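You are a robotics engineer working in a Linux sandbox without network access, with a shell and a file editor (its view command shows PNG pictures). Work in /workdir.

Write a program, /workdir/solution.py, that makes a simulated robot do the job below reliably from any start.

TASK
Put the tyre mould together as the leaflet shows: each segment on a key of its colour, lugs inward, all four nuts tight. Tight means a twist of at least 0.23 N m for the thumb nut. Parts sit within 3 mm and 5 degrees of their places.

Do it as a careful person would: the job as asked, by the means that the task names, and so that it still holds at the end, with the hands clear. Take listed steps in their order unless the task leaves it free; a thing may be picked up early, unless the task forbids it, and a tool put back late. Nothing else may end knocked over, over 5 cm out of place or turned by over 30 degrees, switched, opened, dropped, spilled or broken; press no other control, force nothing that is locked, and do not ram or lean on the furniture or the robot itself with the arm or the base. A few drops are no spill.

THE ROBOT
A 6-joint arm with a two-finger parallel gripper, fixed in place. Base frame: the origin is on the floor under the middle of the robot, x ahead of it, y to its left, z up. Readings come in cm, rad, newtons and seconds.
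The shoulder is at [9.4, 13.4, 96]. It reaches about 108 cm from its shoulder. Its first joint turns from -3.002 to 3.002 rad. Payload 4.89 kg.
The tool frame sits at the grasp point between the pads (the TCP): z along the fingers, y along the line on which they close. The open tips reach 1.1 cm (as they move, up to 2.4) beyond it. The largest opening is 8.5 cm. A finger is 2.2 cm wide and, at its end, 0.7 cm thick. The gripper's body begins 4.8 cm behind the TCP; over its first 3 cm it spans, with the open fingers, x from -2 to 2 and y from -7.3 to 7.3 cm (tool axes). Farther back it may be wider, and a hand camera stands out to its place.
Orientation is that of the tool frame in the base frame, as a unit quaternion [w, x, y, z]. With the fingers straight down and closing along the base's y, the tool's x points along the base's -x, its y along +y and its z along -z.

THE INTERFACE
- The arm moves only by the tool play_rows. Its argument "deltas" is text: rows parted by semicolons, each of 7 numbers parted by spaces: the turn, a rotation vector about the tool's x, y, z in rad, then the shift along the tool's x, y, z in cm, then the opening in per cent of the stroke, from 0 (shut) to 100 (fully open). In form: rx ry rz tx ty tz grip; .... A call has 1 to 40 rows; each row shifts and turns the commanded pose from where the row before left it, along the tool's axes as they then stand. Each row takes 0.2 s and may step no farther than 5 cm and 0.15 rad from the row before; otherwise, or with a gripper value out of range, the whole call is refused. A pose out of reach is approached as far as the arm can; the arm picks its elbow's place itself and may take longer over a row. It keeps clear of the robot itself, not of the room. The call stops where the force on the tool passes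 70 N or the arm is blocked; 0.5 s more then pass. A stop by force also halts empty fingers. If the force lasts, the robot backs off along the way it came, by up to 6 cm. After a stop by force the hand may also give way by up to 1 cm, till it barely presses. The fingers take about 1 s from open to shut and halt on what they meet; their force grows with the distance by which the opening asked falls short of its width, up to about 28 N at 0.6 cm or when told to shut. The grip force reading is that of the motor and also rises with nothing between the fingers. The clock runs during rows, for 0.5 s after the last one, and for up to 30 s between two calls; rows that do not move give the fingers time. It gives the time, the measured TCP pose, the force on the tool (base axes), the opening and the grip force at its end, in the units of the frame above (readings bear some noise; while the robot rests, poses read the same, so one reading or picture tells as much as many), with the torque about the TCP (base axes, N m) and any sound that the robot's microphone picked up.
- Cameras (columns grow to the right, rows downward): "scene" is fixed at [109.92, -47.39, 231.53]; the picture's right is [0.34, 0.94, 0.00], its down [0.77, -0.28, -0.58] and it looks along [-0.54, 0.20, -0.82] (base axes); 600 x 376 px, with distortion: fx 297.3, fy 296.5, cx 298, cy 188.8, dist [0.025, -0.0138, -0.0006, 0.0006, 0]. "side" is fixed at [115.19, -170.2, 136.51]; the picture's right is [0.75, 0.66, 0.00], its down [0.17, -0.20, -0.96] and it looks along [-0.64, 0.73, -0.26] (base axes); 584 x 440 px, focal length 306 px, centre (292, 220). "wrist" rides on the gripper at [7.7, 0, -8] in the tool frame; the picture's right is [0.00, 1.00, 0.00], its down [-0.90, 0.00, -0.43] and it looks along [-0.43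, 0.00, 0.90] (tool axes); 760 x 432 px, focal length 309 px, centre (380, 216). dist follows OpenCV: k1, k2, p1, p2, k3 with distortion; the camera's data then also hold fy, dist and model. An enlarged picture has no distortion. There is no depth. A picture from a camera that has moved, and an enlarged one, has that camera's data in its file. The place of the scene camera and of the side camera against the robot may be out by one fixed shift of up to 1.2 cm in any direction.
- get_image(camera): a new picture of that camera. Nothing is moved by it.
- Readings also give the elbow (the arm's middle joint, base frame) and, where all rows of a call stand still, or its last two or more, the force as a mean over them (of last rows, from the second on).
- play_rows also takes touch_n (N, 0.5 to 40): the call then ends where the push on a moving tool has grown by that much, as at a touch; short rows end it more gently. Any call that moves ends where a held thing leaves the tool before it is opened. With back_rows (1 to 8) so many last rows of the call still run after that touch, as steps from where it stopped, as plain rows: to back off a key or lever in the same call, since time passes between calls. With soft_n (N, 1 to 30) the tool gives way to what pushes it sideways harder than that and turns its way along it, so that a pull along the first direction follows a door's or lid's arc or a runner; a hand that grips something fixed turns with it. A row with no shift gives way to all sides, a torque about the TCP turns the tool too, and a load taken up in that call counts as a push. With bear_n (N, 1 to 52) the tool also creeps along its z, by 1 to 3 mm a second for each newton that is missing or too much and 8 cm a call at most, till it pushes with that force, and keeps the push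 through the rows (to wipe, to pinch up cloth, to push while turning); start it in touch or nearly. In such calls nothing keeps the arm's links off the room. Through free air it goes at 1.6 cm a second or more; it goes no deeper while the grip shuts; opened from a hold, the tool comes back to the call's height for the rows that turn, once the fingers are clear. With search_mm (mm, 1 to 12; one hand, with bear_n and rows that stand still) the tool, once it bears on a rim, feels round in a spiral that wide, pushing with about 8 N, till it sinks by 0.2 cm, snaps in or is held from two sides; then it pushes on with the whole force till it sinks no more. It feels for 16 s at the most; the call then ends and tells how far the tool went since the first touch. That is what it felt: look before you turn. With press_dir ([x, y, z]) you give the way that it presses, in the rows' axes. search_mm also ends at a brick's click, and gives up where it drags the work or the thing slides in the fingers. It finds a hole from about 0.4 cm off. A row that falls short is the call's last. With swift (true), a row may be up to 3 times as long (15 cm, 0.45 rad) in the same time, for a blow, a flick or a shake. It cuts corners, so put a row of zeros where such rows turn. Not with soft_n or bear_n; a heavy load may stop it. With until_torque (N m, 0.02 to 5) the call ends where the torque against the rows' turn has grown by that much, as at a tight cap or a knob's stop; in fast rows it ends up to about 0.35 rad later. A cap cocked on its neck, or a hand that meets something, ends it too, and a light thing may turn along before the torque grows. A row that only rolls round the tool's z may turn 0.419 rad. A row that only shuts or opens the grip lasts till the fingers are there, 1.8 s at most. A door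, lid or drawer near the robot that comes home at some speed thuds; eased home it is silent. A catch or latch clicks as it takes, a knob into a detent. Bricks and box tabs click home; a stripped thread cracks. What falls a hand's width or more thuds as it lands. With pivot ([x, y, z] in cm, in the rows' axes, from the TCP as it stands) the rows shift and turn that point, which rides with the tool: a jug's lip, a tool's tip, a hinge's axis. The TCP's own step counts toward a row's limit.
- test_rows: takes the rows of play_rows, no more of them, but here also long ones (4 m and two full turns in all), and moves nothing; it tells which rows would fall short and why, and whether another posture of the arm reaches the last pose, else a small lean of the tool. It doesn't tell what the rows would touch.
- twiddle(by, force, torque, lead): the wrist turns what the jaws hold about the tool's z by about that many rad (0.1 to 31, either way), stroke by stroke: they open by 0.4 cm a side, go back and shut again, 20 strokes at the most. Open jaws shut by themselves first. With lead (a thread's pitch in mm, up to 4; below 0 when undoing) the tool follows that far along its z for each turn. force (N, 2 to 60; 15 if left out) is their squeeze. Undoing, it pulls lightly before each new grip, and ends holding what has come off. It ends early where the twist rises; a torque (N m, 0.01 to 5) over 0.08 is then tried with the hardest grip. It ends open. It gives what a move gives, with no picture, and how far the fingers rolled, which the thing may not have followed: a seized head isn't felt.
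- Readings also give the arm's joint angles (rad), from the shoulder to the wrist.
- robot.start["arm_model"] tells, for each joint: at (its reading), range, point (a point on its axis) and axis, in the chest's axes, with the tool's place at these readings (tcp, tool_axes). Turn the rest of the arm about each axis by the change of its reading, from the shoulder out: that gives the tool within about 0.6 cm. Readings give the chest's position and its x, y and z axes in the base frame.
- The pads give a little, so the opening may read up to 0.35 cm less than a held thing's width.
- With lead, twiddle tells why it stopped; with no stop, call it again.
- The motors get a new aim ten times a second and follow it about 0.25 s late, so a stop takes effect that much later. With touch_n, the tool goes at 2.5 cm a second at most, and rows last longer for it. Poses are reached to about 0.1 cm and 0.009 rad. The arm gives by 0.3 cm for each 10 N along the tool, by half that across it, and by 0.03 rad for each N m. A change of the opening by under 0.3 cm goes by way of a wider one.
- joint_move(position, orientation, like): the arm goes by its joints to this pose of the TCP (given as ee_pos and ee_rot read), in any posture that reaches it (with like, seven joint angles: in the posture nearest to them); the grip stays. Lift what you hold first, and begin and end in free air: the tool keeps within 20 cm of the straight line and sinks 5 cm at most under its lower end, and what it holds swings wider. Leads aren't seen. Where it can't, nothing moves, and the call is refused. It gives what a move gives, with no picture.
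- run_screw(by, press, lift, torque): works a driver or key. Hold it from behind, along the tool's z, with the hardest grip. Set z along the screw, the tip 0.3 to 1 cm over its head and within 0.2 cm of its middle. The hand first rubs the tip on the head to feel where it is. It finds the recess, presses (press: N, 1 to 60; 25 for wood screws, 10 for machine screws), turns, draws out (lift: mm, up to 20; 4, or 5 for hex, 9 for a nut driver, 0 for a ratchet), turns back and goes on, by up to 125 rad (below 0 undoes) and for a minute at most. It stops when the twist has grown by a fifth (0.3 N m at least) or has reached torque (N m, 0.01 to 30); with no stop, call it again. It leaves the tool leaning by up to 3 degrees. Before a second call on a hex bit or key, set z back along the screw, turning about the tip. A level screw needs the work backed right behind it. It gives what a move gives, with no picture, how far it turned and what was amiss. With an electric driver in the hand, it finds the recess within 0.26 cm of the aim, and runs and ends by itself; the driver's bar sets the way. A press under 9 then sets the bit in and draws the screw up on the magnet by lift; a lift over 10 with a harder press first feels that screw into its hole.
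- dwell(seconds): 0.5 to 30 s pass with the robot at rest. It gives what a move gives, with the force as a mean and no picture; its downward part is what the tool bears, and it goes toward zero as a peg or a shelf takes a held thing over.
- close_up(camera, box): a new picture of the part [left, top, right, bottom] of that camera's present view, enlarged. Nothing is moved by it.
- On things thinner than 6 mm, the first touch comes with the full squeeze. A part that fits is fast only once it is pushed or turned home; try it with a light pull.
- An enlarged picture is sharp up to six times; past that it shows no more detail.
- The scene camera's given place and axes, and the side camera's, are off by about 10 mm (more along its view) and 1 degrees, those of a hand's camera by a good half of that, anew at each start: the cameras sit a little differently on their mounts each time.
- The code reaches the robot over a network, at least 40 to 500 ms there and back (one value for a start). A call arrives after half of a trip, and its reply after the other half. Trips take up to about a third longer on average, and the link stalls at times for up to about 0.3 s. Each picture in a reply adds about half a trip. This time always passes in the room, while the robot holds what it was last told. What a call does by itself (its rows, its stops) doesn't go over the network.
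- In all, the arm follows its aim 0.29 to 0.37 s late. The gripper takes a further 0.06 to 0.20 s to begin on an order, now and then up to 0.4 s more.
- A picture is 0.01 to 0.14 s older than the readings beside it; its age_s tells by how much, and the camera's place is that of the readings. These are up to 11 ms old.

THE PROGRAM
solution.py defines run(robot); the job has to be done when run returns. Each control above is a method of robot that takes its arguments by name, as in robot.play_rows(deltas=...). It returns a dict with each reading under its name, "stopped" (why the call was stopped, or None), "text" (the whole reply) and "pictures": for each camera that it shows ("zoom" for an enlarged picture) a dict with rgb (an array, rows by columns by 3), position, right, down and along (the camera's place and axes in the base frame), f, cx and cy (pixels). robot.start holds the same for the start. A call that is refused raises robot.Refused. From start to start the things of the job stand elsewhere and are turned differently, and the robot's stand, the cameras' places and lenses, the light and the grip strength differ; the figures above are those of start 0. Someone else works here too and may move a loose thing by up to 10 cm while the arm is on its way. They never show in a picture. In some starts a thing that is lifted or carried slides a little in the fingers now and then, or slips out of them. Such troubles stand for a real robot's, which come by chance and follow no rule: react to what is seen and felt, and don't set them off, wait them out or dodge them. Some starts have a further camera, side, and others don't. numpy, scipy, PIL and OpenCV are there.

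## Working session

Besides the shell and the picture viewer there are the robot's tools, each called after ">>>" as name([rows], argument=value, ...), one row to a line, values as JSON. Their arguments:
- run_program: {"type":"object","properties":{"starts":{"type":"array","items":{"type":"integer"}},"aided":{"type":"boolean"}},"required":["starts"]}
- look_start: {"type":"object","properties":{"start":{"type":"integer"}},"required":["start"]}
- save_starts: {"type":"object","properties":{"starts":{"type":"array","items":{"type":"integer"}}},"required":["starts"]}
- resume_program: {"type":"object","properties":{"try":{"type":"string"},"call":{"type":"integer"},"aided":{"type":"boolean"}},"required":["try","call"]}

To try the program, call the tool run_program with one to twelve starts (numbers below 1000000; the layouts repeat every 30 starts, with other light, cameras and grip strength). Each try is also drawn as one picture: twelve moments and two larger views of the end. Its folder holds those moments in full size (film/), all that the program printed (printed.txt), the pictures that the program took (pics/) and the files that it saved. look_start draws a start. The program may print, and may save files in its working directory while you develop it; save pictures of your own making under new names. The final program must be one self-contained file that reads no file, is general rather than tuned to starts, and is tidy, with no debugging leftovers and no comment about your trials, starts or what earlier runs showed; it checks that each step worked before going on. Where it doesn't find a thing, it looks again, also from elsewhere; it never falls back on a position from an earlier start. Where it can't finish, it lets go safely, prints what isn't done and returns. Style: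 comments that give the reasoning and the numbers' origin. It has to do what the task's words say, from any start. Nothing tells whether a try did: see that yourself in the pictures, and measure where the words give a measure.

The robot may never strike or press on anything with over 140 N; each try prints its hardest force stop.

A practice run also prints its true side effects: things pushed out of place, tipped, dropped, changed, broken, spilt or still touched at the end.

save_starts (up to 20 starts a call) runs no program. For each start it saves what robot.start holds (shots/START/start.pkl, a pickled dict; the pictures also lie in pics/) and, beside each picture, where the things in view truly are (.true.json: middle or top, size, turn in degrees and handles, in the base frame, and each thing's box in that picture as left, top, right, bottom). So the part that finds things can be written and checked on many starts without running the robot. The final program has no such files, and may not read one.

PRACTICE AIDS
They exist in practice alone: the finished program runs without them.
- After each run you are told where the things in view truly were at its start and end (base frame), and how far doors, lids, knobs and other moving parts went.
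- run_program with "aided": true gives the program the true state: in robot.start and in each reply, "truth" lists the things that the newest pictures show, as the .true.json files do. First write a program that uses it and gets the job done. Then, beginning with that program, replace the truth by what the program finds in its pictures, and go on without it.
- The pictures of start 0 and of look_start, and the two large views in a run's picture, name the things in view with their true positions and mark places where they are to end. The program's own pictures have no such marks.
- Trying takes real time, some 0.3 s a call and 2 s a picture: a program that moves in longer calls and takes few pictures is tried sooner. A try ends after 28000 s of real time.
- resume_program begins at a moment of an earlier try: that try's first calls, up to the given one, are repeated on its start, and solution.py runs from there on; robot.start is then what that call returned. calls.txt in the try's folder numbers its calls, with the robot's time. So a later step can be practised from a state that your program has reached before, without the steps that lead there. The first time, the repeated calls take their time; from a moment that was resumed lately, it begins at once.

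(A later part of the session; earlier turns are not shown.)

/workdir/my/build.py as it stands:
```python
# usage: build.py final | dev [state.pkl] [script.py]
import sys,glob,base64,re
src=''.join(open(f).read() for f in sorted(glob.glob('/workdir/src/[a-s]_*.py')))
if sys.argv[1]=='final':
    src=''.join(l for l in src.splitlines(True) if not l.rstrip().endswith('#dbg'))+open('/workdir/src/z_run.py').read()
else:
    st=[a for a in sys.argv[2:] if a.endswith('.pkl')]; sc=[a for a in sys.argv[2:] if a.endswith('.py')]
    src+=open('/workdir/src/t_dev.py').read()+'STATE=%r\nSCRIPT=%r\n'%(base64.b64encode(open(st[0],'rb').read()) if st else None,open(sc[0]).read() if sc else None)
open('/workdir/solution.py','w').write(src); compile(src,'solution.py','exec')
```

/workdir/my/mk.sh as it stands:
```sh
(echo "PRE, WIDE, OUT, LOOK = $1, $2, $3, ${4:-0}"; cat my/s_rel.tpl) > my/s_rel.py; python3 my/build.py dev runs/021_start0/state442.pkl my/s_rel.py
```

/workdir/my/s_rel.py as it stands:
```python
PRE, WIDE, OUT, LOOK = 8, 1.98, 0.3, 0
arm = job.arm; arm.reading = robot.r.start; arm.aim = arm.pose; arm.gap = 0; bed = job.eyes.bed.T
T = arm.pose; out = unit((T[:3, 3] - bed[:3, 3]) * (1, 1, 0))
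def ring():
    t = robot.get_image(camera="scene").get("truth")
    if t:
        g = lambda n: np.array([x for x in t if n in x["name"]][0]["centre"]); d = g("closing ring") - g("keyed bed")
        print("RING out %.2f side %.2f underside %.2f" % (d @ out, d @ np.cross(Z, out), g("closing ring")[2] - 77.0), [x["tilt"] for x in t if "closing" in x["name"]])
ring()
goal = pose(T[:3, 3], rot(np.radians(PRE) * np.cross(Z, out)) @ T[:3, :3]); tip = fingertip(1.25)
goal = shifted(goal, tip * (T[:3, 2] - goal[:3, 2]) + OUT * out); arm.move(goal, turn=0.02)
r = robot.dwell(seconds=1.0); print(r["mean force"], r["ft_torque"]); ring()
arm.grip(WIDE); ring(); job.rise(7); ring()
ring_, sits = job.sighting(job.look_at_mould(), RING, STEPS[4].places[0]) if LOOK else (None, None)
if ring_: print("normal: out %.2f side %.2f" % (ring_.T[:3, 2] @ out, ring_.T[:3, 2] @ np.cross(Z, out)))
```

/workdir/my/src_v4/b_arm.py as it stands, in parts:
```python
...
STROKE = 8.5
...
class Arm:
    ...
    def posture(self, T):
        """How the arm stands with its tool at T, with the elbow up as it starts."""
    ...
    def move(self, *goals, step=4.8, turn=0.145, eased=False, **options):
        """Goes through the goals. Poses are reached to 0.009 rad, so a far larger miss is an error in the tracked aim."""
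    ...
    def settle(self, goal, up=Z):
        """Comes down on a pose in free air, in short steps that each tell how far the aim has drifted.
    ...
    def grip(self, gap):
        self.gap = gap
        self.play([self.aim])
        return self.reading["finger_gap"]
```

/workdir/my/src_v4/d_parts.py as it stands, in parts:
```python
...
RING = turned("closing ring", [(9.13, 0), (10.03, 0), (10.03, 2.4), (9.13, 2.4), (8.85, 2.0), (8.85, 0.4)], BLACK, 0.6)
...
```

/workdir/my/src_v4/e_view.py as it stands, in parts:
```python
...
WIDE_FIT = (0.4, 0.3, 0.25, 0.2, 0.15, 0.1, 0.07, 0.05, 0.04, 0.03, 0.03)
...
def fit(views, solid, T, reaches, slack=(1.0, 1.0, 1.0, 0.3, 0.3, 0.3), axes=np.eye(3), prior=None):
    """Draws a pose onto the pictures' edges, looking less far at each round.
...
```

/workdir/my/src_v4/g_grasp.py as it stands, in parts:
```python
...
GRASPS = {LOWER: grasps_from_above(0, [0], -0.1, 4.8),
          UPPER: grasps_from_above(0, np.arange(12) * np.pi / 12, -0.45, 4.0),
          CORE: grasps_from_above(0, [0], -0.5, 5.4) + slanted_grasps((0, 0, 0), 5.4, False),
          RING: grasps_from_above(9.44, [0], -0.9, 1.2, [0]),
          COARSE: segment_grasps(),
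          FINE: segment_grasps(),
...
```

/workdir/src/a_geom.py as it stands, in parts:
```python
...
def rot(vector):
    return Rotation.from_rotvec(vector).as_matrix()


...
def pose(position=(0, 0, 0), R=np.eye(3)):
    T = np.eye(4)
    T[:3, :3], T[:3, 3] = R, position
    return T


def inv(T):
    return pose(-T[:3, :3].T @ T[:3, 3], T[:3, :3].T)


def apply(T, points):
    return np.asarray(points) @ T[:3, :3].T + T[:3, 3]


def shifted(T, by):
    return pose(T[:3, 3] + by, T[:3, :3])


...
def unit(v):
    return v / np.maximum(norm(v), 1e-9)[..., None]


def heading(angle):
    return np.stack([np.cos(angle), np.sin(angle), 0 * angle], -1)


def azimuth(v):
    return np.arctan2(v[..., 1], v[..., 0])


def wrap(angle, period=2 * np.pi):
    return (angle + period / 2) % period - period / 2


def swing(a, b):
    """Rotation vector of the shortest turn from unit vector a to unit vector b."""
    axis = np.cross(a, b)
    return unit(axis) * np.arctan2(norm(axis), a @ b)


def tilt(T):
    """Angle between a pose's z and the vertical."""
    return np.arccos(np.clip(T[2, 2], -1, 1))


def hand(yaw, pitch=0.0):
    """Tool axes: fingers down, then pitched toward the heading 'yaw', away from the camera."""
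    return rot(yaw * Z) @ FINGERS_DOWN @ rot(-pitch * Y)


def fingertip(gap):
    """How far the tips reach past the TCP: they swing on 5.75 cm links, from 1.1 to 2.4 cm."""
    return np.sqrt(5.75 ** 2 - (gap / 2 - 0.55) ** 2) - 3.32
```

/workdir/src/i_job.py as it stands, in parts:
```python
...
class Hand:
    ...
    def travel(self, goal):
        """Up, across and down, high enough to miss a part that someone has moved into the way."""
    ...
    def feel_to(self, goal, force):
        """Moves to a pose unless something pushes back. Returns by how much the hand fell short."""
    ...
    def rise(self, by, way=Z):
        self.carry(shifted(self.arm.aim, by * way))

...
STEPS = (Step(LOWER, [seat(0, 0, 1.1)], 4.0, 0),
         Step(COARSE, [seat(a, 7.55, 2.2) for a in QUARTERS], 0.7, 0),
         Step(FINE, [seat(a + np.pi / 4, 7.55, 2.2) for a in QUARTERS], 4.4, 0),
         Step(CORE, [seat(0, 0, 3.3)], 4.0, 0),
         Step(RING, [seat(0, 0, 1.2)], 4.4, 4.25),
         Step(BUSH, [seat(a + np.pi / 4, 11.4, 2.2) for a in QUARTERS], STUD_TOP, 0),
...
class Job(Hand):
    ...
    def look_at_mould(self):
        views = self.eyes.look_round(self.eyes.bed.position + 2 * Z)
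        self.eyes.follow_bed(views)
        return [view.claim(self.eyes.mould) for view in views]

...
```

>>> resume_program(try="021_start0", call=460, aided=true)

```text
start 0: the program ran to its end; ended at 626 s after 8 calls; force stops 0; side effects: none; picture: runs/028_start0/film.png
truly, at the start (base frame, cm): keyed bed middle [60.1, 38.9, 78.4], turned -45.0 degrees; lower sidewall plate middle [88.4, 18.7, 75.9], turned -45.0 degrees; bead core middle [49.9, 63.1, 75.9], turned 132.0 degrees; closing ring middle [88.4, 18.7, 76.0], turned -45.0 degrees; upper sidewall plate middle [41.0, 74.9, 76.6], turned 42.0 degrees; coarse tread segment middle [18.2, 70.1, 76.2], turned 3.0 degrees; fine tread segment middle [68.8, 12.5, 77.0], turned 74.0 degrees; coarse tread segment middle [41.2, 51.0, 77.0], turned -27.0 degrees; fine tread segment middle [82.6, 4.9, 77.0], turned -45.0 degrees; coarse tread segment middle [21.6, 50.7, 76.7], turned -174.0 degrees; fine tread segment middle [81.6, -6.0, 76.7], turned 139.0 degrees; coarse tread segment middle [29.8, 43.4, 76.8], turned -136.0 degrees; fine tread segment middle [96.2, 6.3, 76.2], turned -123.0 degrees; distance bush middle [58.5, 59.0, 77.0], turned -98.0 degrees; distance bush middle [58.1, 67.2, 76.2], turned 114.0 degrees; distance bush middle [28.5, 64.7, 77.0], turned -7.0 degrees
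truly, at the end (base frame, cm): keyed bed middle [60.1, 38.9, 78.4], turned -45.0 degrees; lower sidewall plate middle [60.1, 38.9, 76.9], turned -30.0 degrees; bead core middle [60.1, 38.9, 79.1], turned 81.0 degrees; closing ring middle [60.0, 38.9, 77.0], turned -27.0 degrees; upper sidewall plate middle [41.0, 74.9, 76.6], turned 42.0 degrees; coarse tread segment middle [65.2, 43.9, 78.0], turned -45.0 degrees; fine tread segment middle [52.9, 38.9, 78.0], turned 90.0 degrees; coarse tread segment middle [55.0, 44.0, 78.0], turned 45.0 degrees; fine tread segment middle [67.3, 38.9, 78.0], turned -90.0 degrees; coarse tread segment middle [55.0, 33.8, 78.0], turned 135.0 degrees; fine tread segment middle [60.1, 31.7, 78.0], turned -180.0 degrees; coarse tread segment middle [65.2, 33.8, 78.0], turned -135.0 degrees; fine tread segment middle [60.1, 46.1, 78.0], turned 0.0 degrees; distance bush middle [58.5, 59.0, 77.0], turned -98.0 degrees; distance bush middle [58.1, 67.2, 76.2], turned 114.0 degrees; thumb nut middle [78.5, 40.9, 75.0], turned -146.0 degrees
RING out -0.14 side -0.03 underside 4.00 [1]
[0.13, 0.04, -4.1] [0.38, 0.22, -0.03]
RING out 0.22 side -0.02 underside 4.40 [2]
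RING out 0.05 side 0.09 underside 0.00 [0]
RING out 0.05 side 0.09 underside 0.00 [0]
real 6 cpu 3 robot 626 MB 339
```

```bash
cd /workdir; sh my/mk.sh 5 1.98 0
```

```text
(no output)
```

>>> resume_program(try="021_start0", call=460, aided=true)

```text
start 0: the program ran to its end; ended at 627 s after 8 calls; force stops 0; side effects: none; picture: runs/029_start0/film.png
truly, at the start (base frame, cm): keyed bed middle [60.1, 38.9, 78.4], turned -45.0 degrees; lower sidewall plate middle [88.4, 18.7, 75.9], turned -45.0 degrees; bead core middle [49.9, 63.1, 75.9], turned 132.0 degrees; closing ring middle [88.4, 18.7, 76.0], turned -45.0 degrees; upper sidewall plate middle [41.0, 74.9, 76.6], turned 42.0 degrees; coarse tread segment middle [18.2, 70.1, 76.2], turned 3.0 degrees; fine tread segment middle [68.8, 12.5, 77.0], turned 74.0 degrees; coarse tread segment middle [41.2, 51.0, 77.0], turned -27.0 degrees; fine tread segment middle [82.6, 4.9, 77.0], turned -45.0 degrees; coarse tread segment middle [21.6, 50.7, 76.7], turned -174.0 degrees; fine tread segment middle [81.6, -6.0, 76.7], turned 139.0 degrees; coarse tread segment middle [29.8, 43.4, 76.8], turned -136.0 degrees; fine tread segment middle [96.2, 6.3, 76.2], turned -123.0 degrees; distance bush middle [58.5, 59.0, 77.0], turned -98.0 degrees; distance bush middle [58.1, 67.2, 76.2], turned 114.0 degrees; distance bush middle [28.5, 64.7, 77.0], turned -7.0 degrees
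truly, at the end (base frame, cm): keyed bed middle [60.1, 38.9, 78.4], turned -45.0 degrees; lower sidewall plate middle [60.1, 38.9, 76.9], turned -30.0 degrees; bead core middle [60.1, 38.9, 79.1], turned 81.0 degrees; closing ring middle [60.1, 38.8, 78.4], turned -27.0 degrees; upper sidewall plate middle [41.0, 74.9, 76.6], turned 42.0 degrees; coarse tread segment middle [65.2, 44.0, 78.0], turned -45.0 degrees; fine tread segment middle [53.0, 38.8, 78.0], turned 90.0 degrees; coarse tread segment middle [55.1, 43.9, 78.0], turned 45.0 degrees; fine tread segment middle [67.3, 38.9, 78.0], turned -91.0 degrees; coarse tread segment middle [55.0, 33.7, 78.0], turned 134.0 degrees; fine tread segment middle [60.1, 31.7, 78.0], turned -179.0 degrees; coarse tread segment middle [65.1, 33.8, 78.0], turned -135.0 degrees; fine tread segment middle [60.2, 46.0, 78.0], turned 0.0 degrees; distance bush middle [58.5, 59.0, 77.0], turned -98.0 degrees; distance bush middle [58.1, 67.2, 76.2], turned 114.0 degrees; thumb nut middle [78.5, 40.9, 75.0], turned -146.0 degrees
RING out -0.14 side -0.03 underside 4.00 [1]
[0.13, 0.04, -4.1] [0.38, 0.22, -0.03]
RING out 0.00 side 0.00 underside 4.80 [5]
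RING out -0.09 side 0.05 underside 1.40 [8]
RING out -0.09 side 0.05 underside 1.40 [8]
real 6 cpu 3 robot 626 MB 339
```

```bash
cd /workdir; sh my/mk.sh 3.5 1.98 0.55
```

```text
(no output)
```

>>> resume_program(try="021_start0", call=460, aided=true)

```text
start 0: the program ran to its end; ended at 626 s after 8 calls; force stops 0; side effects: none; picture: runs/030_start0/film.png
truly, at the start (base frame, cm): keyed bed middle [60.1, 38.9, 78.4], turned -45.0 degrees; lower sidewall plate middle [88.4, 18.7, 75.9], turned -45.0 degrees; bead core middle [49.9, 63.1, 75.9], turned 132.0 degrees; closing ring middle [88.4, 18.7, 76.0], turned -45.0 degrees; upper sidewall plate middle [41.0, 74.9, 76.6], turned 42.0 degrees; coarse tread segment middle [18.2, 70.1, 76.2], turned 3.0 degrees; fine tread segment middle [68.8, 12.5, 77.0], turned 74.0 degrees; coarse tread segment middle [41.2, 51.0, 77.0], turned -27.0 degrees; fine tread segment middle [82.6, 4.9, 77.0], turned -45.0 degrees; coarse tread segment middle [21.6, 50.7, 76.7], turned -174.0 degrees; fine tread segment middle [81.6, -6.0, 76.7], turned 139.0 degrees; coarse tread segment middle [29.8, 43.4, 76.8], turned -136.0 degrees; fine tread segment middle [96.2, 6.3, 76.2], turned -123.0 degrees; distance bush middle [58.5, 59.0, 77.0], turned -98.0 degrees; distance bush middle [58.1, 67.2, 76.2], turned 114.0 degrees; distance bush middle [28.5, 64.7, 77.0], turned -7.0 degrees
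truly, at the end (base frame, cm): keyed bed middle [60.1, 38.9, 78.4], turned -45.0 degrees; lower sidewall plate middle [60.1, 38.9, 76.9], turned -30.0 degrees; bead core middle [60.1, 38.9, 79.1], turned 81.0 degrees; closing ring middle [60.0, 39.0, 79.0], turned -27.0 degrees; upper sidewall plate middle [41.0, 74.9, 76.6], turned 42.0 degrees; coarse tread segment middle [65.2, 44.0, 78.0], turned -44.0 degrees; fine tread segment middle [52.9, 38.9, 78.0], turned 89.0 degrees; coarse tread segment middle [55.0, 43.9, 78.0], turned 45.0 degrees; fine tread segment middle [67.3, 38.9, 78.0], turned -90.0 degrees; coarse tread segment middle [55.0, 33.8, 78.0], turned 135.0 degrees; fine tread segment middle [60.1, 31.7, 78.0], turned -180.0 degrees; coarse tread segment middle [65.2, 33.8, 78.0], turned -135.0 degrees; fine tread segment middle [60.1, 46.0, 78.0], turned 1.0 degrees; distance bush middle [58.5, 59.0, 77.0], turned -98.0 degrees; distance bush middle [58.1, 67.2, 76.2], turned 114.0 degrees; thumb nut middle [78.5, 40.9, 75.0], turned -146.0 degrees
RING out -0.14 side -0.03 underside 4.00 [1]
[0.13, 0.04, -4.1] [0.38, 0.22, -0.03]
RING out 0.45 side -0.04 underside 4.60 [3]
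RING out 0.14 side 0.03 underside 2.00 [11]
RING out 0.14 side 0.03 underside 2.00 [11]
real 5 cpu 3 robot 626 MB 339
```

```bash
cd /workdir; sh my/mk.sh 8 1.98 0.3
```

```text
(no output)
```

>>> resume_program(try="021_start0", call=460, aided=true)

```text
start 0: the program ran to its end; ended at 627 s after 8 calls; force stops 0; side effects: none; picture: runs/031_start0/film.png
truly, at the start (base frame, cm): keyed bed middle [60.1, 38.9, 78.4], turned -45.0 degrees; lower sidewall plate middle [88.4, 18.7, 75.9], turned -45.0 degrees; bead core middle [49.9, 63.1, 75.9], turned 132.0 degrees; closing ring middle [88.4, 18.7, 76.0], turned -45.0 degrees; upper sidewall plate middle [41.0, 74.9, 76.6], turned 42.0 degrees; coarse tread segment middle [18.2, 70.1, 76.2], turned 3.0 degrees; fine tread segment middle [68.8, 12.5, 77.0], turned 74.0 degrees; coarse tread segment middle [41.2, 51.0, 77.0], turned -27.0 degrees; fine tread segment middle [82.6, 4.9, 77.0], turned -45.0 degrees; coarse tread segment middle [21.6, 50.7, 76.7], turned -174.0 degrees; fine tread segment middle [81.6, -6.0, 76.7], turned 139.0 degrees; coarse tread segment middle [29.8, 43.4, 76.8], turned -136.0 degrees; fine tread segment middle [96.2, 6.3, 76.2], turned -123.0 degrees; distance bush middle [58.5, 59.0, 77.0], turned -98.0 degrees; distance bush middle [58.1, 67.2, 76.2], turned 114.0 degrees; distance bush middle [28.5, 64.7, 77.0], turned -7.0 degrees
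truly, at the end (base frame, cm): keyed bed middle [60.1, 38.9, 78.4], turned -45.0 degrees; lower sidewall plate middle [60.1, 38.9, 76.9], turned -30.0 degrees; bead core middle [60.1, 38.9, 79.1], turned 81.0 degrees; closing ring middle [60.0, 39.0, 79.0], turned -26.0 degrees; upper sidewall plate middle [41.0, 74.9, 76.6], turned 42.0 degrees; coarse tread segment middle [65.2, 44.0, 78.0], turned -45.0 degrees; fine tread segment middle [52.9, 38.9, 78.0], turned 89.0 degrees; coarse tread segment middle [55.0, 43.9, 78.0], turned 45.0 degrees; fine tread segment middle [67.2, 38.9, 78.0], turned -90.0 degrees; coarse tread segment middle [55.0, 33.8, 78.0], turned 135.0 degrees; fine tread segment middle [60.1, 31.7, 78.0], turned -180.0 degrees; coarse tread segment middle [65.2, 33.8, 78.0], turned -135.0 degrees; fine tread segment middle [60.1, 46.1, 78.0], turned 1.0 degrees; distance bush middle [58.5, 59.0, 77.0], turned -98.0 degrees; distance bush middle [58.1, 67.2, 76.2], turned 114.0 degrees; thumb nut middle [78.5, 40.9, 75.0], turned -146.0 degrees
RING out -0.14 side -0.03 underside 4.00 [1]
[0.13, 0.04, -4.1] [0.38, 0.22, -0.03]
RING out 0.45 side -0.04 underside 5.20 [7]
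RING out 0.14 side 0.03 underside 2.00 [11]
RING out 0.14 side 0.03 underside 2.00 [11]
real 6 cpu 3 robot 627 MB 339
```

```bash
cd /workdir; cat > my/s_jam.tpl <<'E'
arm = job.arm; arm.reading = robot.r.start; arm.aim = arm.pose; arm.gap = 0; eyes = job.eyes; bed = eyes.bed.T
def ring(tag):
    t = robot.get_image(camera="scene").get("truth")
    g = lambda n: np.array([x for x in t if n in x["name"]][0]["centre"])
    print(tag, "RING", (g("closing ring") - g("keyed bed"))[:2], "underside %.2f" % (g("closing ring")[2] - 77.0), [x["tilt"] for x in t if "closing" in x["name"]], "segs", sorted({x["centre"][2] for x in t if "segment" in x["name"]}), "gap", arm.reading["finger_gap"], "F", arm.reading["wrist_force"], arm.reading["ft_torque"])
if OUT: 
    T = arm.pose; out = unit((T[:3, 3] - bed[:3, 3]) * (1, 1, 0))
    goal = pose(T[:3, 3], rot(np.radians(PRE) * np.cross(Z, out)) @ T[:3, :3]); tip = fingertip(1.25)
    arm.move(shifted(goal, tip * (T[:3, 2] - goal[:3, 2]) + (OUT - 1) * out), turn=0.02); robot.dwell(seconds=1.0)
arm.grip(1.98); job.rise(7); arm.gap = STROKE; ring("released")
def see():
    views = job.look_at_mould(); goal = bed @ STEPS[4].places[0]
    starts = [goal] + [goal @ pose(10.5 * a * Z, rot(a * heading(b))) for a in (0.1, 0.19) for b in np.arange(8) * np.pi / 4]
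    T, score = max((fit(views, RING, s, WIDE_FIT, (0.3, 0.3, 0.5, 0.1, 0.1, 0.1)) for s in starts), key=lambda p: p[1])
    print("seen", (inv(goal) @ T)[:3, 3], "tilt %.1f score %.2f" % (np.degrees(tilt(T)), score)); return T
for attempt in range(2):
    T = see()
    if T[2, 3] - bed[2, 3] < 1.5: break
    high = azimuth(-T[:3, 2]); off = wrap(high - azimuth(bed[:3, 0]), np.pi / 2); angle = high - off + np.clip(off, -0.55, 0.55)
    R = rot(swing(Z, T[:3, 2])) @ rot(angle * Z); ringT = pose(T[:3, 3], R)
    if MODE == "press":
        point = apply(ringT, (10.1, 0, 1.2)); tool = min((pose(point + fingertip(0) * Z, hand(angle + turn)) for turn in (0, np.pi)), key=lambda T: abs(arm.posture(T).last))
        arm.grip(0); job.travel(shifted(tool, 3 * Z)); arm.settle(shifted(tool, 0.8 * Z))
        print("short", job.feel_to(shifted(tool, (bed[2, 3] + 2.3 - point[2]) * Z), FORCE)); ring("pressed"); job.rise(8); arm.grip(STROKE)
    else:
        tool = min((ringT @ g.tool for g in GRASPS[RING]), key=lambda T: abs(arm.posture(T).last)); up = R[:, 2]
        arm.gap = 2.0; job.travel(shifted(tool, 5 * up)); arm.settle(shifted(tool, 2.8 * up), up)
        print("short", job.feel_to(tool, 4), "tip", arm.pose[2, 3] - fingertip(2.0) - bed[2, 3]); job.rise(0.1); arm.grip(0); ring("gripped")
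        held = inv(arm.pose) @ ringT; under = apply(ringT, (9.13, 0, -1.2))[2] - bed[2, 3]
        level = pose(bed[:3, 3] + (under + 1.2) * Z + 0.05 * heading(angle), rot(np.radians(OVER) * np.cross(Z, heading(angle))) @ rot(angle * Z))
        level = shifted(level, (bed[2, 3] + under - apply(level, (9.13, 0, -1.2))[2]) * Z)
        print(arm.move(level @ inv(held), turn=0.03, step=0.3)); ring("levelled under %.2f" % under)
        print("short", job.feel_to(shifted(arm.aim, -0.6 * Z), 4)); ring("lowered"); arm.grip(2.0); job.rise(7); arm.grip(STROKE)
    ring("after")
E
cat > my/mk.sh <<'E'
(echo "MODE, FORCE, OVER, PRE, OUT = '$1', $2, $3, ${4:-0}, ${5:-0}"; cat my/s_jam.tpl) > my/s_rel.py; python3 my/build.py dev runs/021_start0/state442.pkl my/s_rel.py
E
sh my/mk.sh press 18 0
```

```text
(no output)
```

>>> resume_program(try="021_start0", call=460, aided=true)

```text
start 0: the program ran to its end; ended at 666 s after 45 calls; force stops 0; side effects: none; picture: runs/032_start0/film.png
truly, at the start (base frame, cm): keyed bed middle [60.1, 38.9, 78.4], turned -45.0 degrees; lower sidewall plate middle [88.4, 18.7, 75.9], turned -45.0 degrees; bead core middle [49.9, 63.1, 75.9], turned 132.0 degrees; closing ring middle [88.4, 18.7, 76.0], turned -45.0 degrees; upper sidewall plate middle [41.0, 74.9, 76.6], turned 42.0 degrees; coarse tread segment middle [18.2, 70.1, 76.2], turned 3.0 degrees; fine tread segment middle [68.8, 12.5, 77.0], turned 74.0 degrees; coarse tread segment middle [41.2, 51.0, 77.0], turned -27.0 degrees; fine tread segment middle [82.6, 4.9, 77.0], turned -45.0 degrees; coarse tread segment middle [21.6, 50.7, 76.7], turned -174.0 degrees; fine tread segment middle [81.6, -6.0, 76.7], turned 139.0 degrees; coarse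 tread segment middle [29.8, 43.4, 76.8], turned -136.0 degrees; fine tread segment middle [96.2, 6.3, 76.2], turned -123.0 degrees; distance bush middle [58.5, 59.0, 77.0], turned -98.0 degrees; distance bush middle [58.1, 67.2, 76.2], turned 114.0 degrees; distance bush middle [28.5, 64.7, 77.0], turned -7.0 degrees
truly, at the end (base frame, cm): keyed bed middle [60.1, 38.9, 78.4], turned -45.0 degrees; lower sidewall plate middle [60.1, 38.9, 76.9], turned -30.0 degrees; bead core middle [60.1, 38.9, 79.1], turned 81.0 degrees; closing ring middle [60.3, 38.9, 79.1], turned -27.0 degrees; upper sidewall plate middle [41.0, 74.9, 76.6], turned 42.0 degrees; coarse tread segment middle [65.2, 44.0, 78.0], turned -46.0 degrees; fine tread segment middle [53.0, 38.9, 78.0], turned 90.0 degrees; coarse tread segment middle [55.1, 44.0, 78.0], turned 45.0 degrees; fine tread segment middle [67.2, 38.9, 78.0], turned -90.0 degrees; coarse tread segment middle [55.1, 33.8, 78.0], turned 135.0 degrees; fine tread segment middle [60.1, 31.7, 78.0], turned -180.0 degrees; coarse tread segment middle [65.2, 33.8, 78.0], turned -134.0 degrees; fine tread segment middle [60.1, 46.1, 78.0], turned 1.0 degrees; distance bush middle [58.5, 59.0, 77.0], turned -98.0 degrees; distance bush middle [58.1, 67.2, 76.2], turned 114.0 degrees; thumb nut middle [78.5, 40.9, 75.0], turned -146.0 degrees
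released RING [ 0.2 -0.1] underside 2.20 [11] segs [78.0] gap 2.01 F [0.1, -0.9, -0.7] [0.0, -0.02, -0.04]
seen [-0.04  0.18  2.19] tilt 11.2 score 0.73
short 3.896172782222035
pressed RING [0.2 0. ] underside 2.10 [11] segs [78.0] gap 0.01 F [-0.4, 0.4, 1.7] [-0.02, 0.02, -0.02]
after RING [0.2 0. ] underside 2.10 [11] segs [78.0] gap 8.51 F [0.3, -0.5, -0.6] [-0.02, -0.01, 0.0]
seen [-0.07  0.14  2.16] tilt 10.6 score 0.71
short 3.9460438083713765
pressed RING [0.2 0. ] underside 2.10 [11] segs [78.0] gap 0.01 F [0.5, -0.2, 1.8] [0.03, 0.01, 0.0]
after RING [0.2 0. ] underside 2.10 [11] segs [78.0] gap 8.5 F [-0.1, 1.3, 0.6] [0.02, 0.03, -0.02]
real 31 cpu 6 robot 666 MB 339
```

```bash
cd /workdir; sh my/mk.sh grip 18 3
```

```text
(no output)
```

>>> resume_program(try="021_start0", call=460, aided=true)

```text
start 0: the program ran to its end; ended at 680 s after 57 calls; force stops 0; side effects: none; picture: runs/033_start0/film.png
truly, at the start (base frame, cm): keyed bed middle [60.1, 38.9, 78.4], turned -45.0 degrees; lower sidewall plate middle [88.4, 18.7, 75.9], turned -45.0 degrees; bead core middle [49.9, 63.1, 75.9], turned 132.0 degrees; closing ring middle [88.4, 18.7, 76.0], turned -45.0 degrees; upper sidewall plate middle [41.0, 74.9, 76.6], turned 42.0 degrees; coarse tread segment middle [18.2, 70.1, 76.2], turned 3.0 degrees; fine tread segment middle [68.8, 12.5, 77.0], turned 74.0 degrees; coarse tread segment middle [41.2, 51.0, 77.0], turned -27.0 degrees; fine tread segment middle [82.6, 4.9, 77.0], turned -45.0 degrees; coarse tread segment middle [21.6, 50.7, 76.7], turned -174.0 degrees; fine tread segment middle [81.6, -6.0, 76.7], turned 139.0 degrees; coarse tread segment middle [29.8, 43.4, 76.8], turned -136.0 degrees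; fine tread segment middle [96.2, 6.3, 76.2], turned -123.0 degrees; distance bush middle [58.5, 59.0, 77.0], turned -98.0 degrees; distance bush middle [58.1, 67.2, 76.2], turned 114.0 degrees; distance bush middle [28.5, 64.7, 77.0], turned -7.0 degrees
truly, at the end (base frame, cm): keyed bed middle [60.1, 38.9, 78.4], turned -45.0 degrees; lower sidewall plate middle [60.1, 38.9, 76.9], turned -30.0 degrees; bead core middle [60.1, 38.9, 79.1], turned 81.0 degrees; closing ring middle [60.2, 38.9, 79.2], turned -27.0 degrees; upper sidewall plate middle [41.0, 74.9, 76.6], turned 42.0 degrees; coarse tread segment middle [65.2, 44.0, 78.0], turned -46.0 degrees; fine tread segment middle [53.0, 38.9, 78.0], turned 90.0 degrees; coarse tread segment middle [55.0, 44.0, 78.0], turned 45.0 degrees; fine tread segment middle [67.2, 38.9, 78.0], turned -90.0 degrees; coarse tread segment middle [55.0, 33.8, 78.0], turned 135.0 degrees; fine tread segment middle [60.1, 31.7, 78.0], turned -180.0 degrees; coarse tread segment middle [65.2, 33.8, 78.0], turned -135.0 degrees; fine tread segment middle [60.1, 46.1, 78.0], turned 1.0 degrees; distance bush middle [58.5, 59.0, 77.0], turned -98.0 degrees; distance bush middle [58.1, 67.2, 76.2], turned 114.0 degrees; distance bush middle [28.5, 64.7, 77.0], turned -7.0 degrees
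released RING [ 0.2 -0.1] underside 2.20 [11] segs [78.0] gap 2.01 F [0.1, -0.9, -0.7] [0.0, -0.02, -0.04]
seen [-0.04  0.18  2.19] tilt 11.2 score 0.71
short 0.2401578937899953 tip 4.5572576714426845
gripped RING [ 0.2 -0.1] underside 2.20 [11] segs [78.0] gap 1.21 F [2.8, -2.1, 0.0] [-0.05, -0.1, 0.01]
None
levelled under 3.98 RING [ 0.1 -0.1] underside 2.20 [11] segs [78.0] gap 1.55 F [7.1, -2.8, 0.6] [0.09, 0.28, 0.02]
short 0.45560655554977814
lowered RING [ 0.1 -0.1] underside 2.20 [10] segs [78.0] gap 1.55 F [2.3, 0.7, 0.7] [0.06, 0.21, 0.03]
after RING [ 0.2 -0.1] underside 2.20 [11] segs [78.0] gap 8.5 F [0.0, 0.7, -0.4] [0.01, 0.01, 0.02]
seen [-0.03  0.14  2.19] tilt 10.3 score 0.69
short 0.4007591701326839 tip 4.5572576714426845
gripped RING [ 0.2 -0.1] underside 2.20 [11] segs [78.0] gap 1.2 F [3.1, -0.9, 0.6] [-0.03, -0.01, -0.04]
None
levelled under 3.84 RING [0.1 0. ] underside 2.20 [10] segs [78.0] gap 1.39 F [4.5, -3.3, 0.5] [0.16, 0.24, 0.07]
short 0.5109553974972698
lowered RING [0.1 0. ] underside 2.20 [10] segs [78.0] gap 1.39 F [3.1, -1.3, -1.0] [0.08, 0.13, 0.04]
after RING [0.1 0. ] underside 2.20 [10] segs [78.0] gap 8.52 F [0.4, 0.4, 0.8] [0.01, 0.01, -0.02]
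real 54 cpu 7 robot 680 MB 339
```

```bash
cd /workdir; python3 - <<'E'
s=open('my/s_jam.tpl').read()
s=s.replace('''    else:
        tool = min((ringT''','''    elif MODE == "low":
        off = wrap(high + np.pi - azimuth(bed[:3, 0]), np.pi / 2); angle = high + np.pi - off + np.clip(off, -OVER, OVER); print("off", off)
        tool = min((pose(bed[:3, 3] + 8.15 * heading(angle) + (1.2 + fingertip(4.2)) * Z, hand(angle + turn)) for turn in (np.pi / 2, -np.pi / 2)), key=lambda T: abs(arm.posture(T).last))
        arm.gap = 5.6; job.travel(shifted(tool, 5 * Z)); arm.settle(shifted(tool, 3.5 * Z))
        print("short", job.feel_to(tool, 6)); arm.grip(0); ring("pinched")
        for k in range(4): arm.move(shifted(arm.aim, FORCE / 4 * Z), step=0.3); ring("up %d" % k)
        print("short", job.feel_to(shifted(tool, -0.3 * Z), 10)); ring("down"); arm.grip(5.2); job.rise(8); arm.grip(STROKE)
    else:
        tool = min((ringT''')
open('my/s_jam.tpl','w').write(s)
E
sh my/mk.sh low 2.0 0
```

```text
(no output)
```

>>> resume_program(try="021_start0", call=460, aided=true)

```text
start 0: the program ran to its end; ended at 664 s after 44 calls; force stops 0; side effects: none; picture: runs/034_start0/film.png
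truly, at the start (base frame, cm): keyed bed middle [60.1, 38.9, 78.4], turned -45.0 degrees; lower sidewall plate middle [88.4, 18.7, 75.9], turned -45.0 degrees; bead core middle [49.9, 63.1, 75.9], turned 132.0 degrees; closing ring middle [88.4, 18.7, 76.0], turned -45.0 degrees; upper sidewall plate middle [41.0, 74.9, 76.6], turned 42.0 degrees; coarse tread segment middle [18.2, 70.1, 76.2], turned 3.0 degrees; fine tread segment middle [68.8, 12.5, 77.0], turned 74.0 degrees; coarse tread segment middle [41.2, 51.0, 77.0], turned -27.0 degrees; fine tread segment middle [82.6, 4.9, 77.0], turned -45.0 degrees; coarse tread segment middle [21.6, 50.7, 76.7], turned -174.0 degrees; fine tread segment middle [81.6, -6.0, 76.7], turned 139.0 degrees; coarse tread segment middle [29.8, 43.4, 76.8], turned -136.0 degrees; fine tread segment middle [96.2, 6.3, 76.2], turned -123.0 degrees; distance bush middle [58.5, 59.0, 77.0], turned -98.0 degrees; distance bush middle [58.1, 67.2, 76.2], turned 114.0 degrees; distance bush middle [28.5, 64.7, 77.0], turned -7.0 degrees
truly, at the end (base frame, cm): keyed bed middle [60.1, 38.9, 78.4], turned -45.0 degrees; lower sidewall plate middle [60.1, 38.9, 76.9], turned -30.0 degrees; bead core middle [60.1, 38.9, 79.1], turned 81.0 degrees; closing ring middle [60.2, 38.8, 77.0], turned -26.0 degrees; upper sidewall plate middle [41.0, 74.9, 76.6], turned 42.0 degrees; coarse tread segment middle [65.2, 44.0, 78.0], turned -45.0 degrees; fine tread segment middle [53.0, 38.9, 78.0], turned 90.0 degrees; coarse tread segment middle [55.0, 43.9, 78.0], turned 45.0 degrees; fine tread segment middle [67.3, 38.9, 78.0], turned -90.0 degrees; coarse tread segment middle [55.0, 33.8, 78.0], turned 135.0 degrees; fine tread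 segment middle [60.1, 31.7, 78.0], turned 180.0 degrees; coarse tread segment middle [65.3, 33.7, 78.0], turned -135.0 degrees; fine tread segment middle [60.1, 46.0, 78.0], turned 0.0 degrees; distance bush middle [58.5, 59.0, 77.0], turned -98.0 degrees; distance bush middle [58.1, 67.2, 76.2], turned 114.0 degrees; distance bush middle [28.5, 64.7, 77.0], turned -7.0 degrees
released RING [ 0.2 -0.1] underside 2.20 [11] segs [78.0] gap 2.01 F [0.1, -0.9, -0.7] [0.0, -0.02, -0.04]
seen [-0.04  0.18  2.18] tilt 11.2 score 0.72
off 0.3358239293500267
short 0.0
pinched RING [ 0.2 -0.1] underside 2.10 [11] segs [78.0] gap 4.4 F [-0.9, 0.1, 2.8] [0.12, 0.25, 0.03]
up 0 RING [ 0.2 -0.1] underside 2.20 [10] segs [78.0, 78.2] gap 4.35 F [-3.7, -1.2, -2.1] [0.16, 0.44, 0.07]
up 1 RING [0.1 0. ] underside 2.30 [9] segs [78.0, 78.7] gap 4.24 F [-2.0, -0.1, -1.1] [0.17, 0.41, 0.08]
up 2 RING [0. 0.] underside 0.80 [5] segs [78.0, 79.1] gap 4.21 F [-1.7, 2.5, -5.3] [0.01, -0.14, -0.03]
up 3 RING [0. 0.] underside 1.00 [6] segs [78.0, 79.4] gap 4.21 F [-5.2, 3.2, -6.4] [0.01, -0.04, 0.01]
short 0.532474650666444
down RING [0.1 0. ] underside 0.20 [1] segs [78.0] gap 4.14 F [-3.7, -3.1, 0.2] [-0.02, 0.03, 0.03]
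after RING [ 0.1 -0.1] underside 0.00 [0] segs [78.0] gap 8.52 F [0.0, -0.5, 0.6] [-0.03, 0.02, 0.02]
seen [-0.02  0.13  0.05] tilt 0.6 score 0.74
real 51 cpu 7 robot 664 MB 339
```

```bash
cd /workdir; sh my/mk.sh low 2.0 -0.25
```

```text
(no output)
```

>>> resume_program(try="021_start0", call=460, aided=true)

```text
start 0: the program ran to its end; ended at 694 s after 67 calls; force stops 0; side effects: none; picture: runs/035_start0/film.png
truly, at the start (base frame, cm): keyed bed middle [60.1, 38.9, 78.4], turned -45.0 degrees; lower sidewall plate middle [88.4, 18.7, 75.9], turned -45.0 degrees; bead core middle [49.9, 63.1, 75.9], turned 132.0 degrees; closing ring middle [88.4, 18.7, 76.0], turned -45.0 degrees; upper sidewall plate middle [41.0, 74.9, 76.6], turned 42.0 degrees; coarse tread segment middle [18.2, 70.1, 76.2], turned 3.0 degrees; fine tread segment middle [68.8, 12.5, 77.0], turned 74.0 degrees; coarse tread segment middle [41.2, 51.0, 77.0], turned -27.0 degrees; fine tread segment middle [82.6, 4.9, 77.0], turned -45.0 degrees; coarse tread segment middle [21.6, 50.7, 76.7], turned -174.0 degrees; fine tread segment middle [81.6, -6.0, 76.7], turned 139.0 degrees; coarse tread segment middle [29.8, 43.4, 76.8], turned -136.0 degrees; fine tread segment middle [96.2, 6.3, 76.2], turned -123.0 degrees; distance bush middle [58.5, 59.0, 77.0], turned -98.0 degrees; distance bush middle [58.1, 67.2, 76.2], turned 114.0 degrees; distance bush middle [28.5, 64.7, 77.0], turned -7.0 degrees
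truly, at the end (base frame, cm): keyed bed middle [60.1, 38.9, 78.4], turned -45.0 degrees; lower sidewall plate middle [60.1, 38.9, 76.9], turned -29.0 degrees; bead core middle [60.1, 38.9, 79.1], turned 81.0 degrees; closing ring middle [60.2, 39.0, 77.0], turned -27.0 degrees; upper sidewall plate middle [41.0, 74.9, 76.6], turned 42.0 degrees; coarse tread segment middle [65.3, 44.1, 78.0], turned -46.0 degrees; fine tread segment middle [53.0, 38.9, 78.0], turned 90.0 degrees; coarse tread segment middle [55.0, 44.0, 78.0], turned 45.0 degrees; fine tread segment middle [67.3, 38.9, 78.0], turned -90.0 degrees; coarse tread segment middle [55.0, 33.9, 78.0], turned 135.0 degrees; fine tread segment middle [60.1, 31.8, 78.0], turned 180.0 degrees; coarse tread segment middle [65.2, 33.8, 78.0], turned -135.0 degrees; fine tread segment middle [60.1, 46.1, 78.0], turned 0.0 degrees; distance bush middle [58.5, 59.0, 77.0], turned -98.0 degrees; distance bush middle [28.5, 64.7, 77.0], turned -7.0 degrees; distance bush middle [32.3, 65.8, 77.0], turned 140.0 degrees
released RING [ 0.2 -0.1] underside 2.20 [11] segs [78.0] gap 2.01 F [0.1, -0.9, -0.7] [0.0, -0.02, -0.04]
seen [-0.04  0.18  2.18] tilt 11.2 score 0.71
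off 0.3333126686176824
short 0.0
pinched RING [ 0.2 -0.1] underside 2.10 [11] segs [78.0] gap 4.3 F [-0.1, -0.1, 2.8] [0.18, 0.13, 0.08]
up 0 RING [ 0.2 -0.1] underside 2.10 [11] segs [78.0, 78.1, 78.2] gap 4.27 F [-6.1, -1.3, -4.5] [0.17, 0.27, 0.14]
up 1 RING [ 0.2 -0.1] underside 2.30 [10] segs [78.0, 78.1, 78.6] gap 4.16 F [0.0, -1.7, -2.8] [0.21, 0.23, 0.11]
up 2 RING [0.1 0. ] underside 2.40 [9] segs [78.0, 79.0] gap 4.17 F [0.9, 0.8, -5.3] [0.06, 0.08, 0.06]
up 3 RING [0.1 0. ] underside 2.60 [9] segs [78.0, 79.3, 79.4] gap 4.12 F [0.5, 0.2, -5.2] [0.0, 0.03, 0.03]
short 1.832474650666441
down RING [0.2 0. ] underside 2.30 [10] segs [78.0, 79.0] gap 4.08 F [4.1, -2.0, -3.0] [0.25, 0.1, 0.05]
after RING [0.2 0. ] underside 2.30 [10] segs [78.0] gap 8.5 F [-0.5, 0.6, -0.2] [0.02, 0.02, 0.0]
seen [-0.11  0.1   2.33] tilt 10.2 score 0.71
off -0.5295585540881631
short 0.0
pinched RING [0.2 0. ] underside 2.30 [10] segs [78.0, 78.1] gap 4.35 F [-3.6, -0.8, 1.8] [-0.08, 0.36, 0.14]
up 0 RING [0.1 0. ] underside 2.50 [9] segs [78.0, 78.4] gap 4.27 F [-0.2, -1.4, -1.6] [-0.24, 0.36, 0.24]
up 1 RING [0.  0.1] underside 0.70 [4] segs [78.0, 78.6] gap 4.11 F [-2.7, -3.6, -6.4] [0.05, -0.24, 0.23]
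up 2 RING [0. 0.] underside 0.90 [5] segs [78.0, 78.2, 79.0] gap 4.18 F [-3.5, -4.2, -8.9] [0.05, -0.24, 0.29]
up 3 RING [0. 0.] underside 1.10 [6] segs [78.0, 78.1, 78.4, 79.4] gap 4.18 F [-3.8, -5.3, -10.0] [0.04, -0.17, 0.28]
short 0.3324746506664411
down RING [0.1 0.1] underside 0.40 [2] segs [78.0] gap 4.06 F [-4.9, -3.3, -0.6] [-0.02, -0.07, 0.08]
after RING [0.1 0.1] underside 0.00 [0] segs [78.0] gap 8.52 F [0.2, 0.0, -0.1] [-0.02, 0.02, 0.0]
real 84 cpu 7 robot 693 MB 339
```

```bash
cd /workdir; sh my/mk.sh low 1.6 0.2 5 1
```

```text
(no output)
```

>>> resume_program(try="021_start0", call=460, aided=true)

```text
start 0: the program ran to its end; ended at 633 s after 14 calls; force stops 0; side effects: none; picture: runs/036_start0/film.png
truly, at the start (base frame, cm): keyed bed middle [60.1, 38.9, 78.4], turned -45.0 degrees; lower sidewall plate middle [88.4, 18.7, 75.9], turned -45.0 degrees; bead core middle [49.9, 63.1, 75.9], turned 132.0 degrees; closing ring middle [88.4, 18.7, 76.0], turned -45.0 degrees; upper sidewall plate middle [41.0, 74.9, 76.6], turned 42.0 degrees; coarse tread segment middle [18.2, 70.1, 76.2], turned 3.0 degrees; fine tread segment middle [68.8, 12.5, 77.0], turned 74.0 degrees; coarse tread segment middle [41.2, 51.0, 77.0], turned -27.0 degrees; fine tread segment middle [82.6, 4.9, 77.0], turned -45.0 degrees; coarse tread segment middle [21.6, 50.7, 76.7], turned -174.0 degrees; fine tread segment middle [81.6, -6.0, 76.7], turned 139.0 degrees; coarse tread segment middle [29.8, 43.4, 76.8], turned -136.0 degrees; fine tread segment middle [96.2, 6.3, 76.2], turned -123.0 degrees; distance bush middle [58.5, 59.0, 77.0], turned -98.0 degrees; distance bush middle [58.1, 67.2, 76.2], turned 114.0 degrees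; distance bush middle [28.5, 64.7, 77.0], turned -7.0 degrees
truly, at the end (base frame, cm): keyed bed middle [60.1, 38.9, 78.4], turned -45.0 degrees; lower sidewall plate middle [60.1, 38.9, 76.9], turned -30.0 degrees; bead core middle [60.1, 38.9, 79.1], turned 81.0 degrees; closing ring middle [60.0, 38.9, 77.0], turned -27.0 degrees; upper sidewall plate middle [41.0, 74.9, 76.6], turned 42.0 degrees; coarse tread segment middle [65.2, 43.9, 78.0], turned -45.0 degrees; fine tread segment middle [52.9, 38.9, 78.0], turned 90.0 degrees; coarse tread segment middle [55.0, 44.0, 78.0], turned 45.0 degrees; fine tread segment middle [67.2, 38.9, 78.0], turned -90.0 degrees; coarse tread segment middle [55.0, 33.8, 78.0], turned 135.0 degrees; fine tread segment middle [60.1, 31.7, 78.0], turned -180.0 degrees; coarse tread segment middle [65.2, 33.8, 78.0], turned -135.0 degrees; fine tread segment middle [60.1, 46.0, 78.0], turned 0.0 degrees; distance bush middle [58.5, 59.0, 77.0], turned -98.0 degrees; distance bush middle [58.1, 67.2, 76.2], turned 114.0 degrees; thumb nut middle [78.5, 40.9, 75.0], turned -146.0 degrees
released RING [-0.1  0. ] underside 0.00 [0] segs [78.0] gap 2.03 F [0.5, 0.3, 0.0] [-0.01, 0.03, -0.01]
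seen [ 0.1  -0.07  0.06] tilt 1.0 score 0.78
real 10 cpu 4 robot 633 MB 339
```

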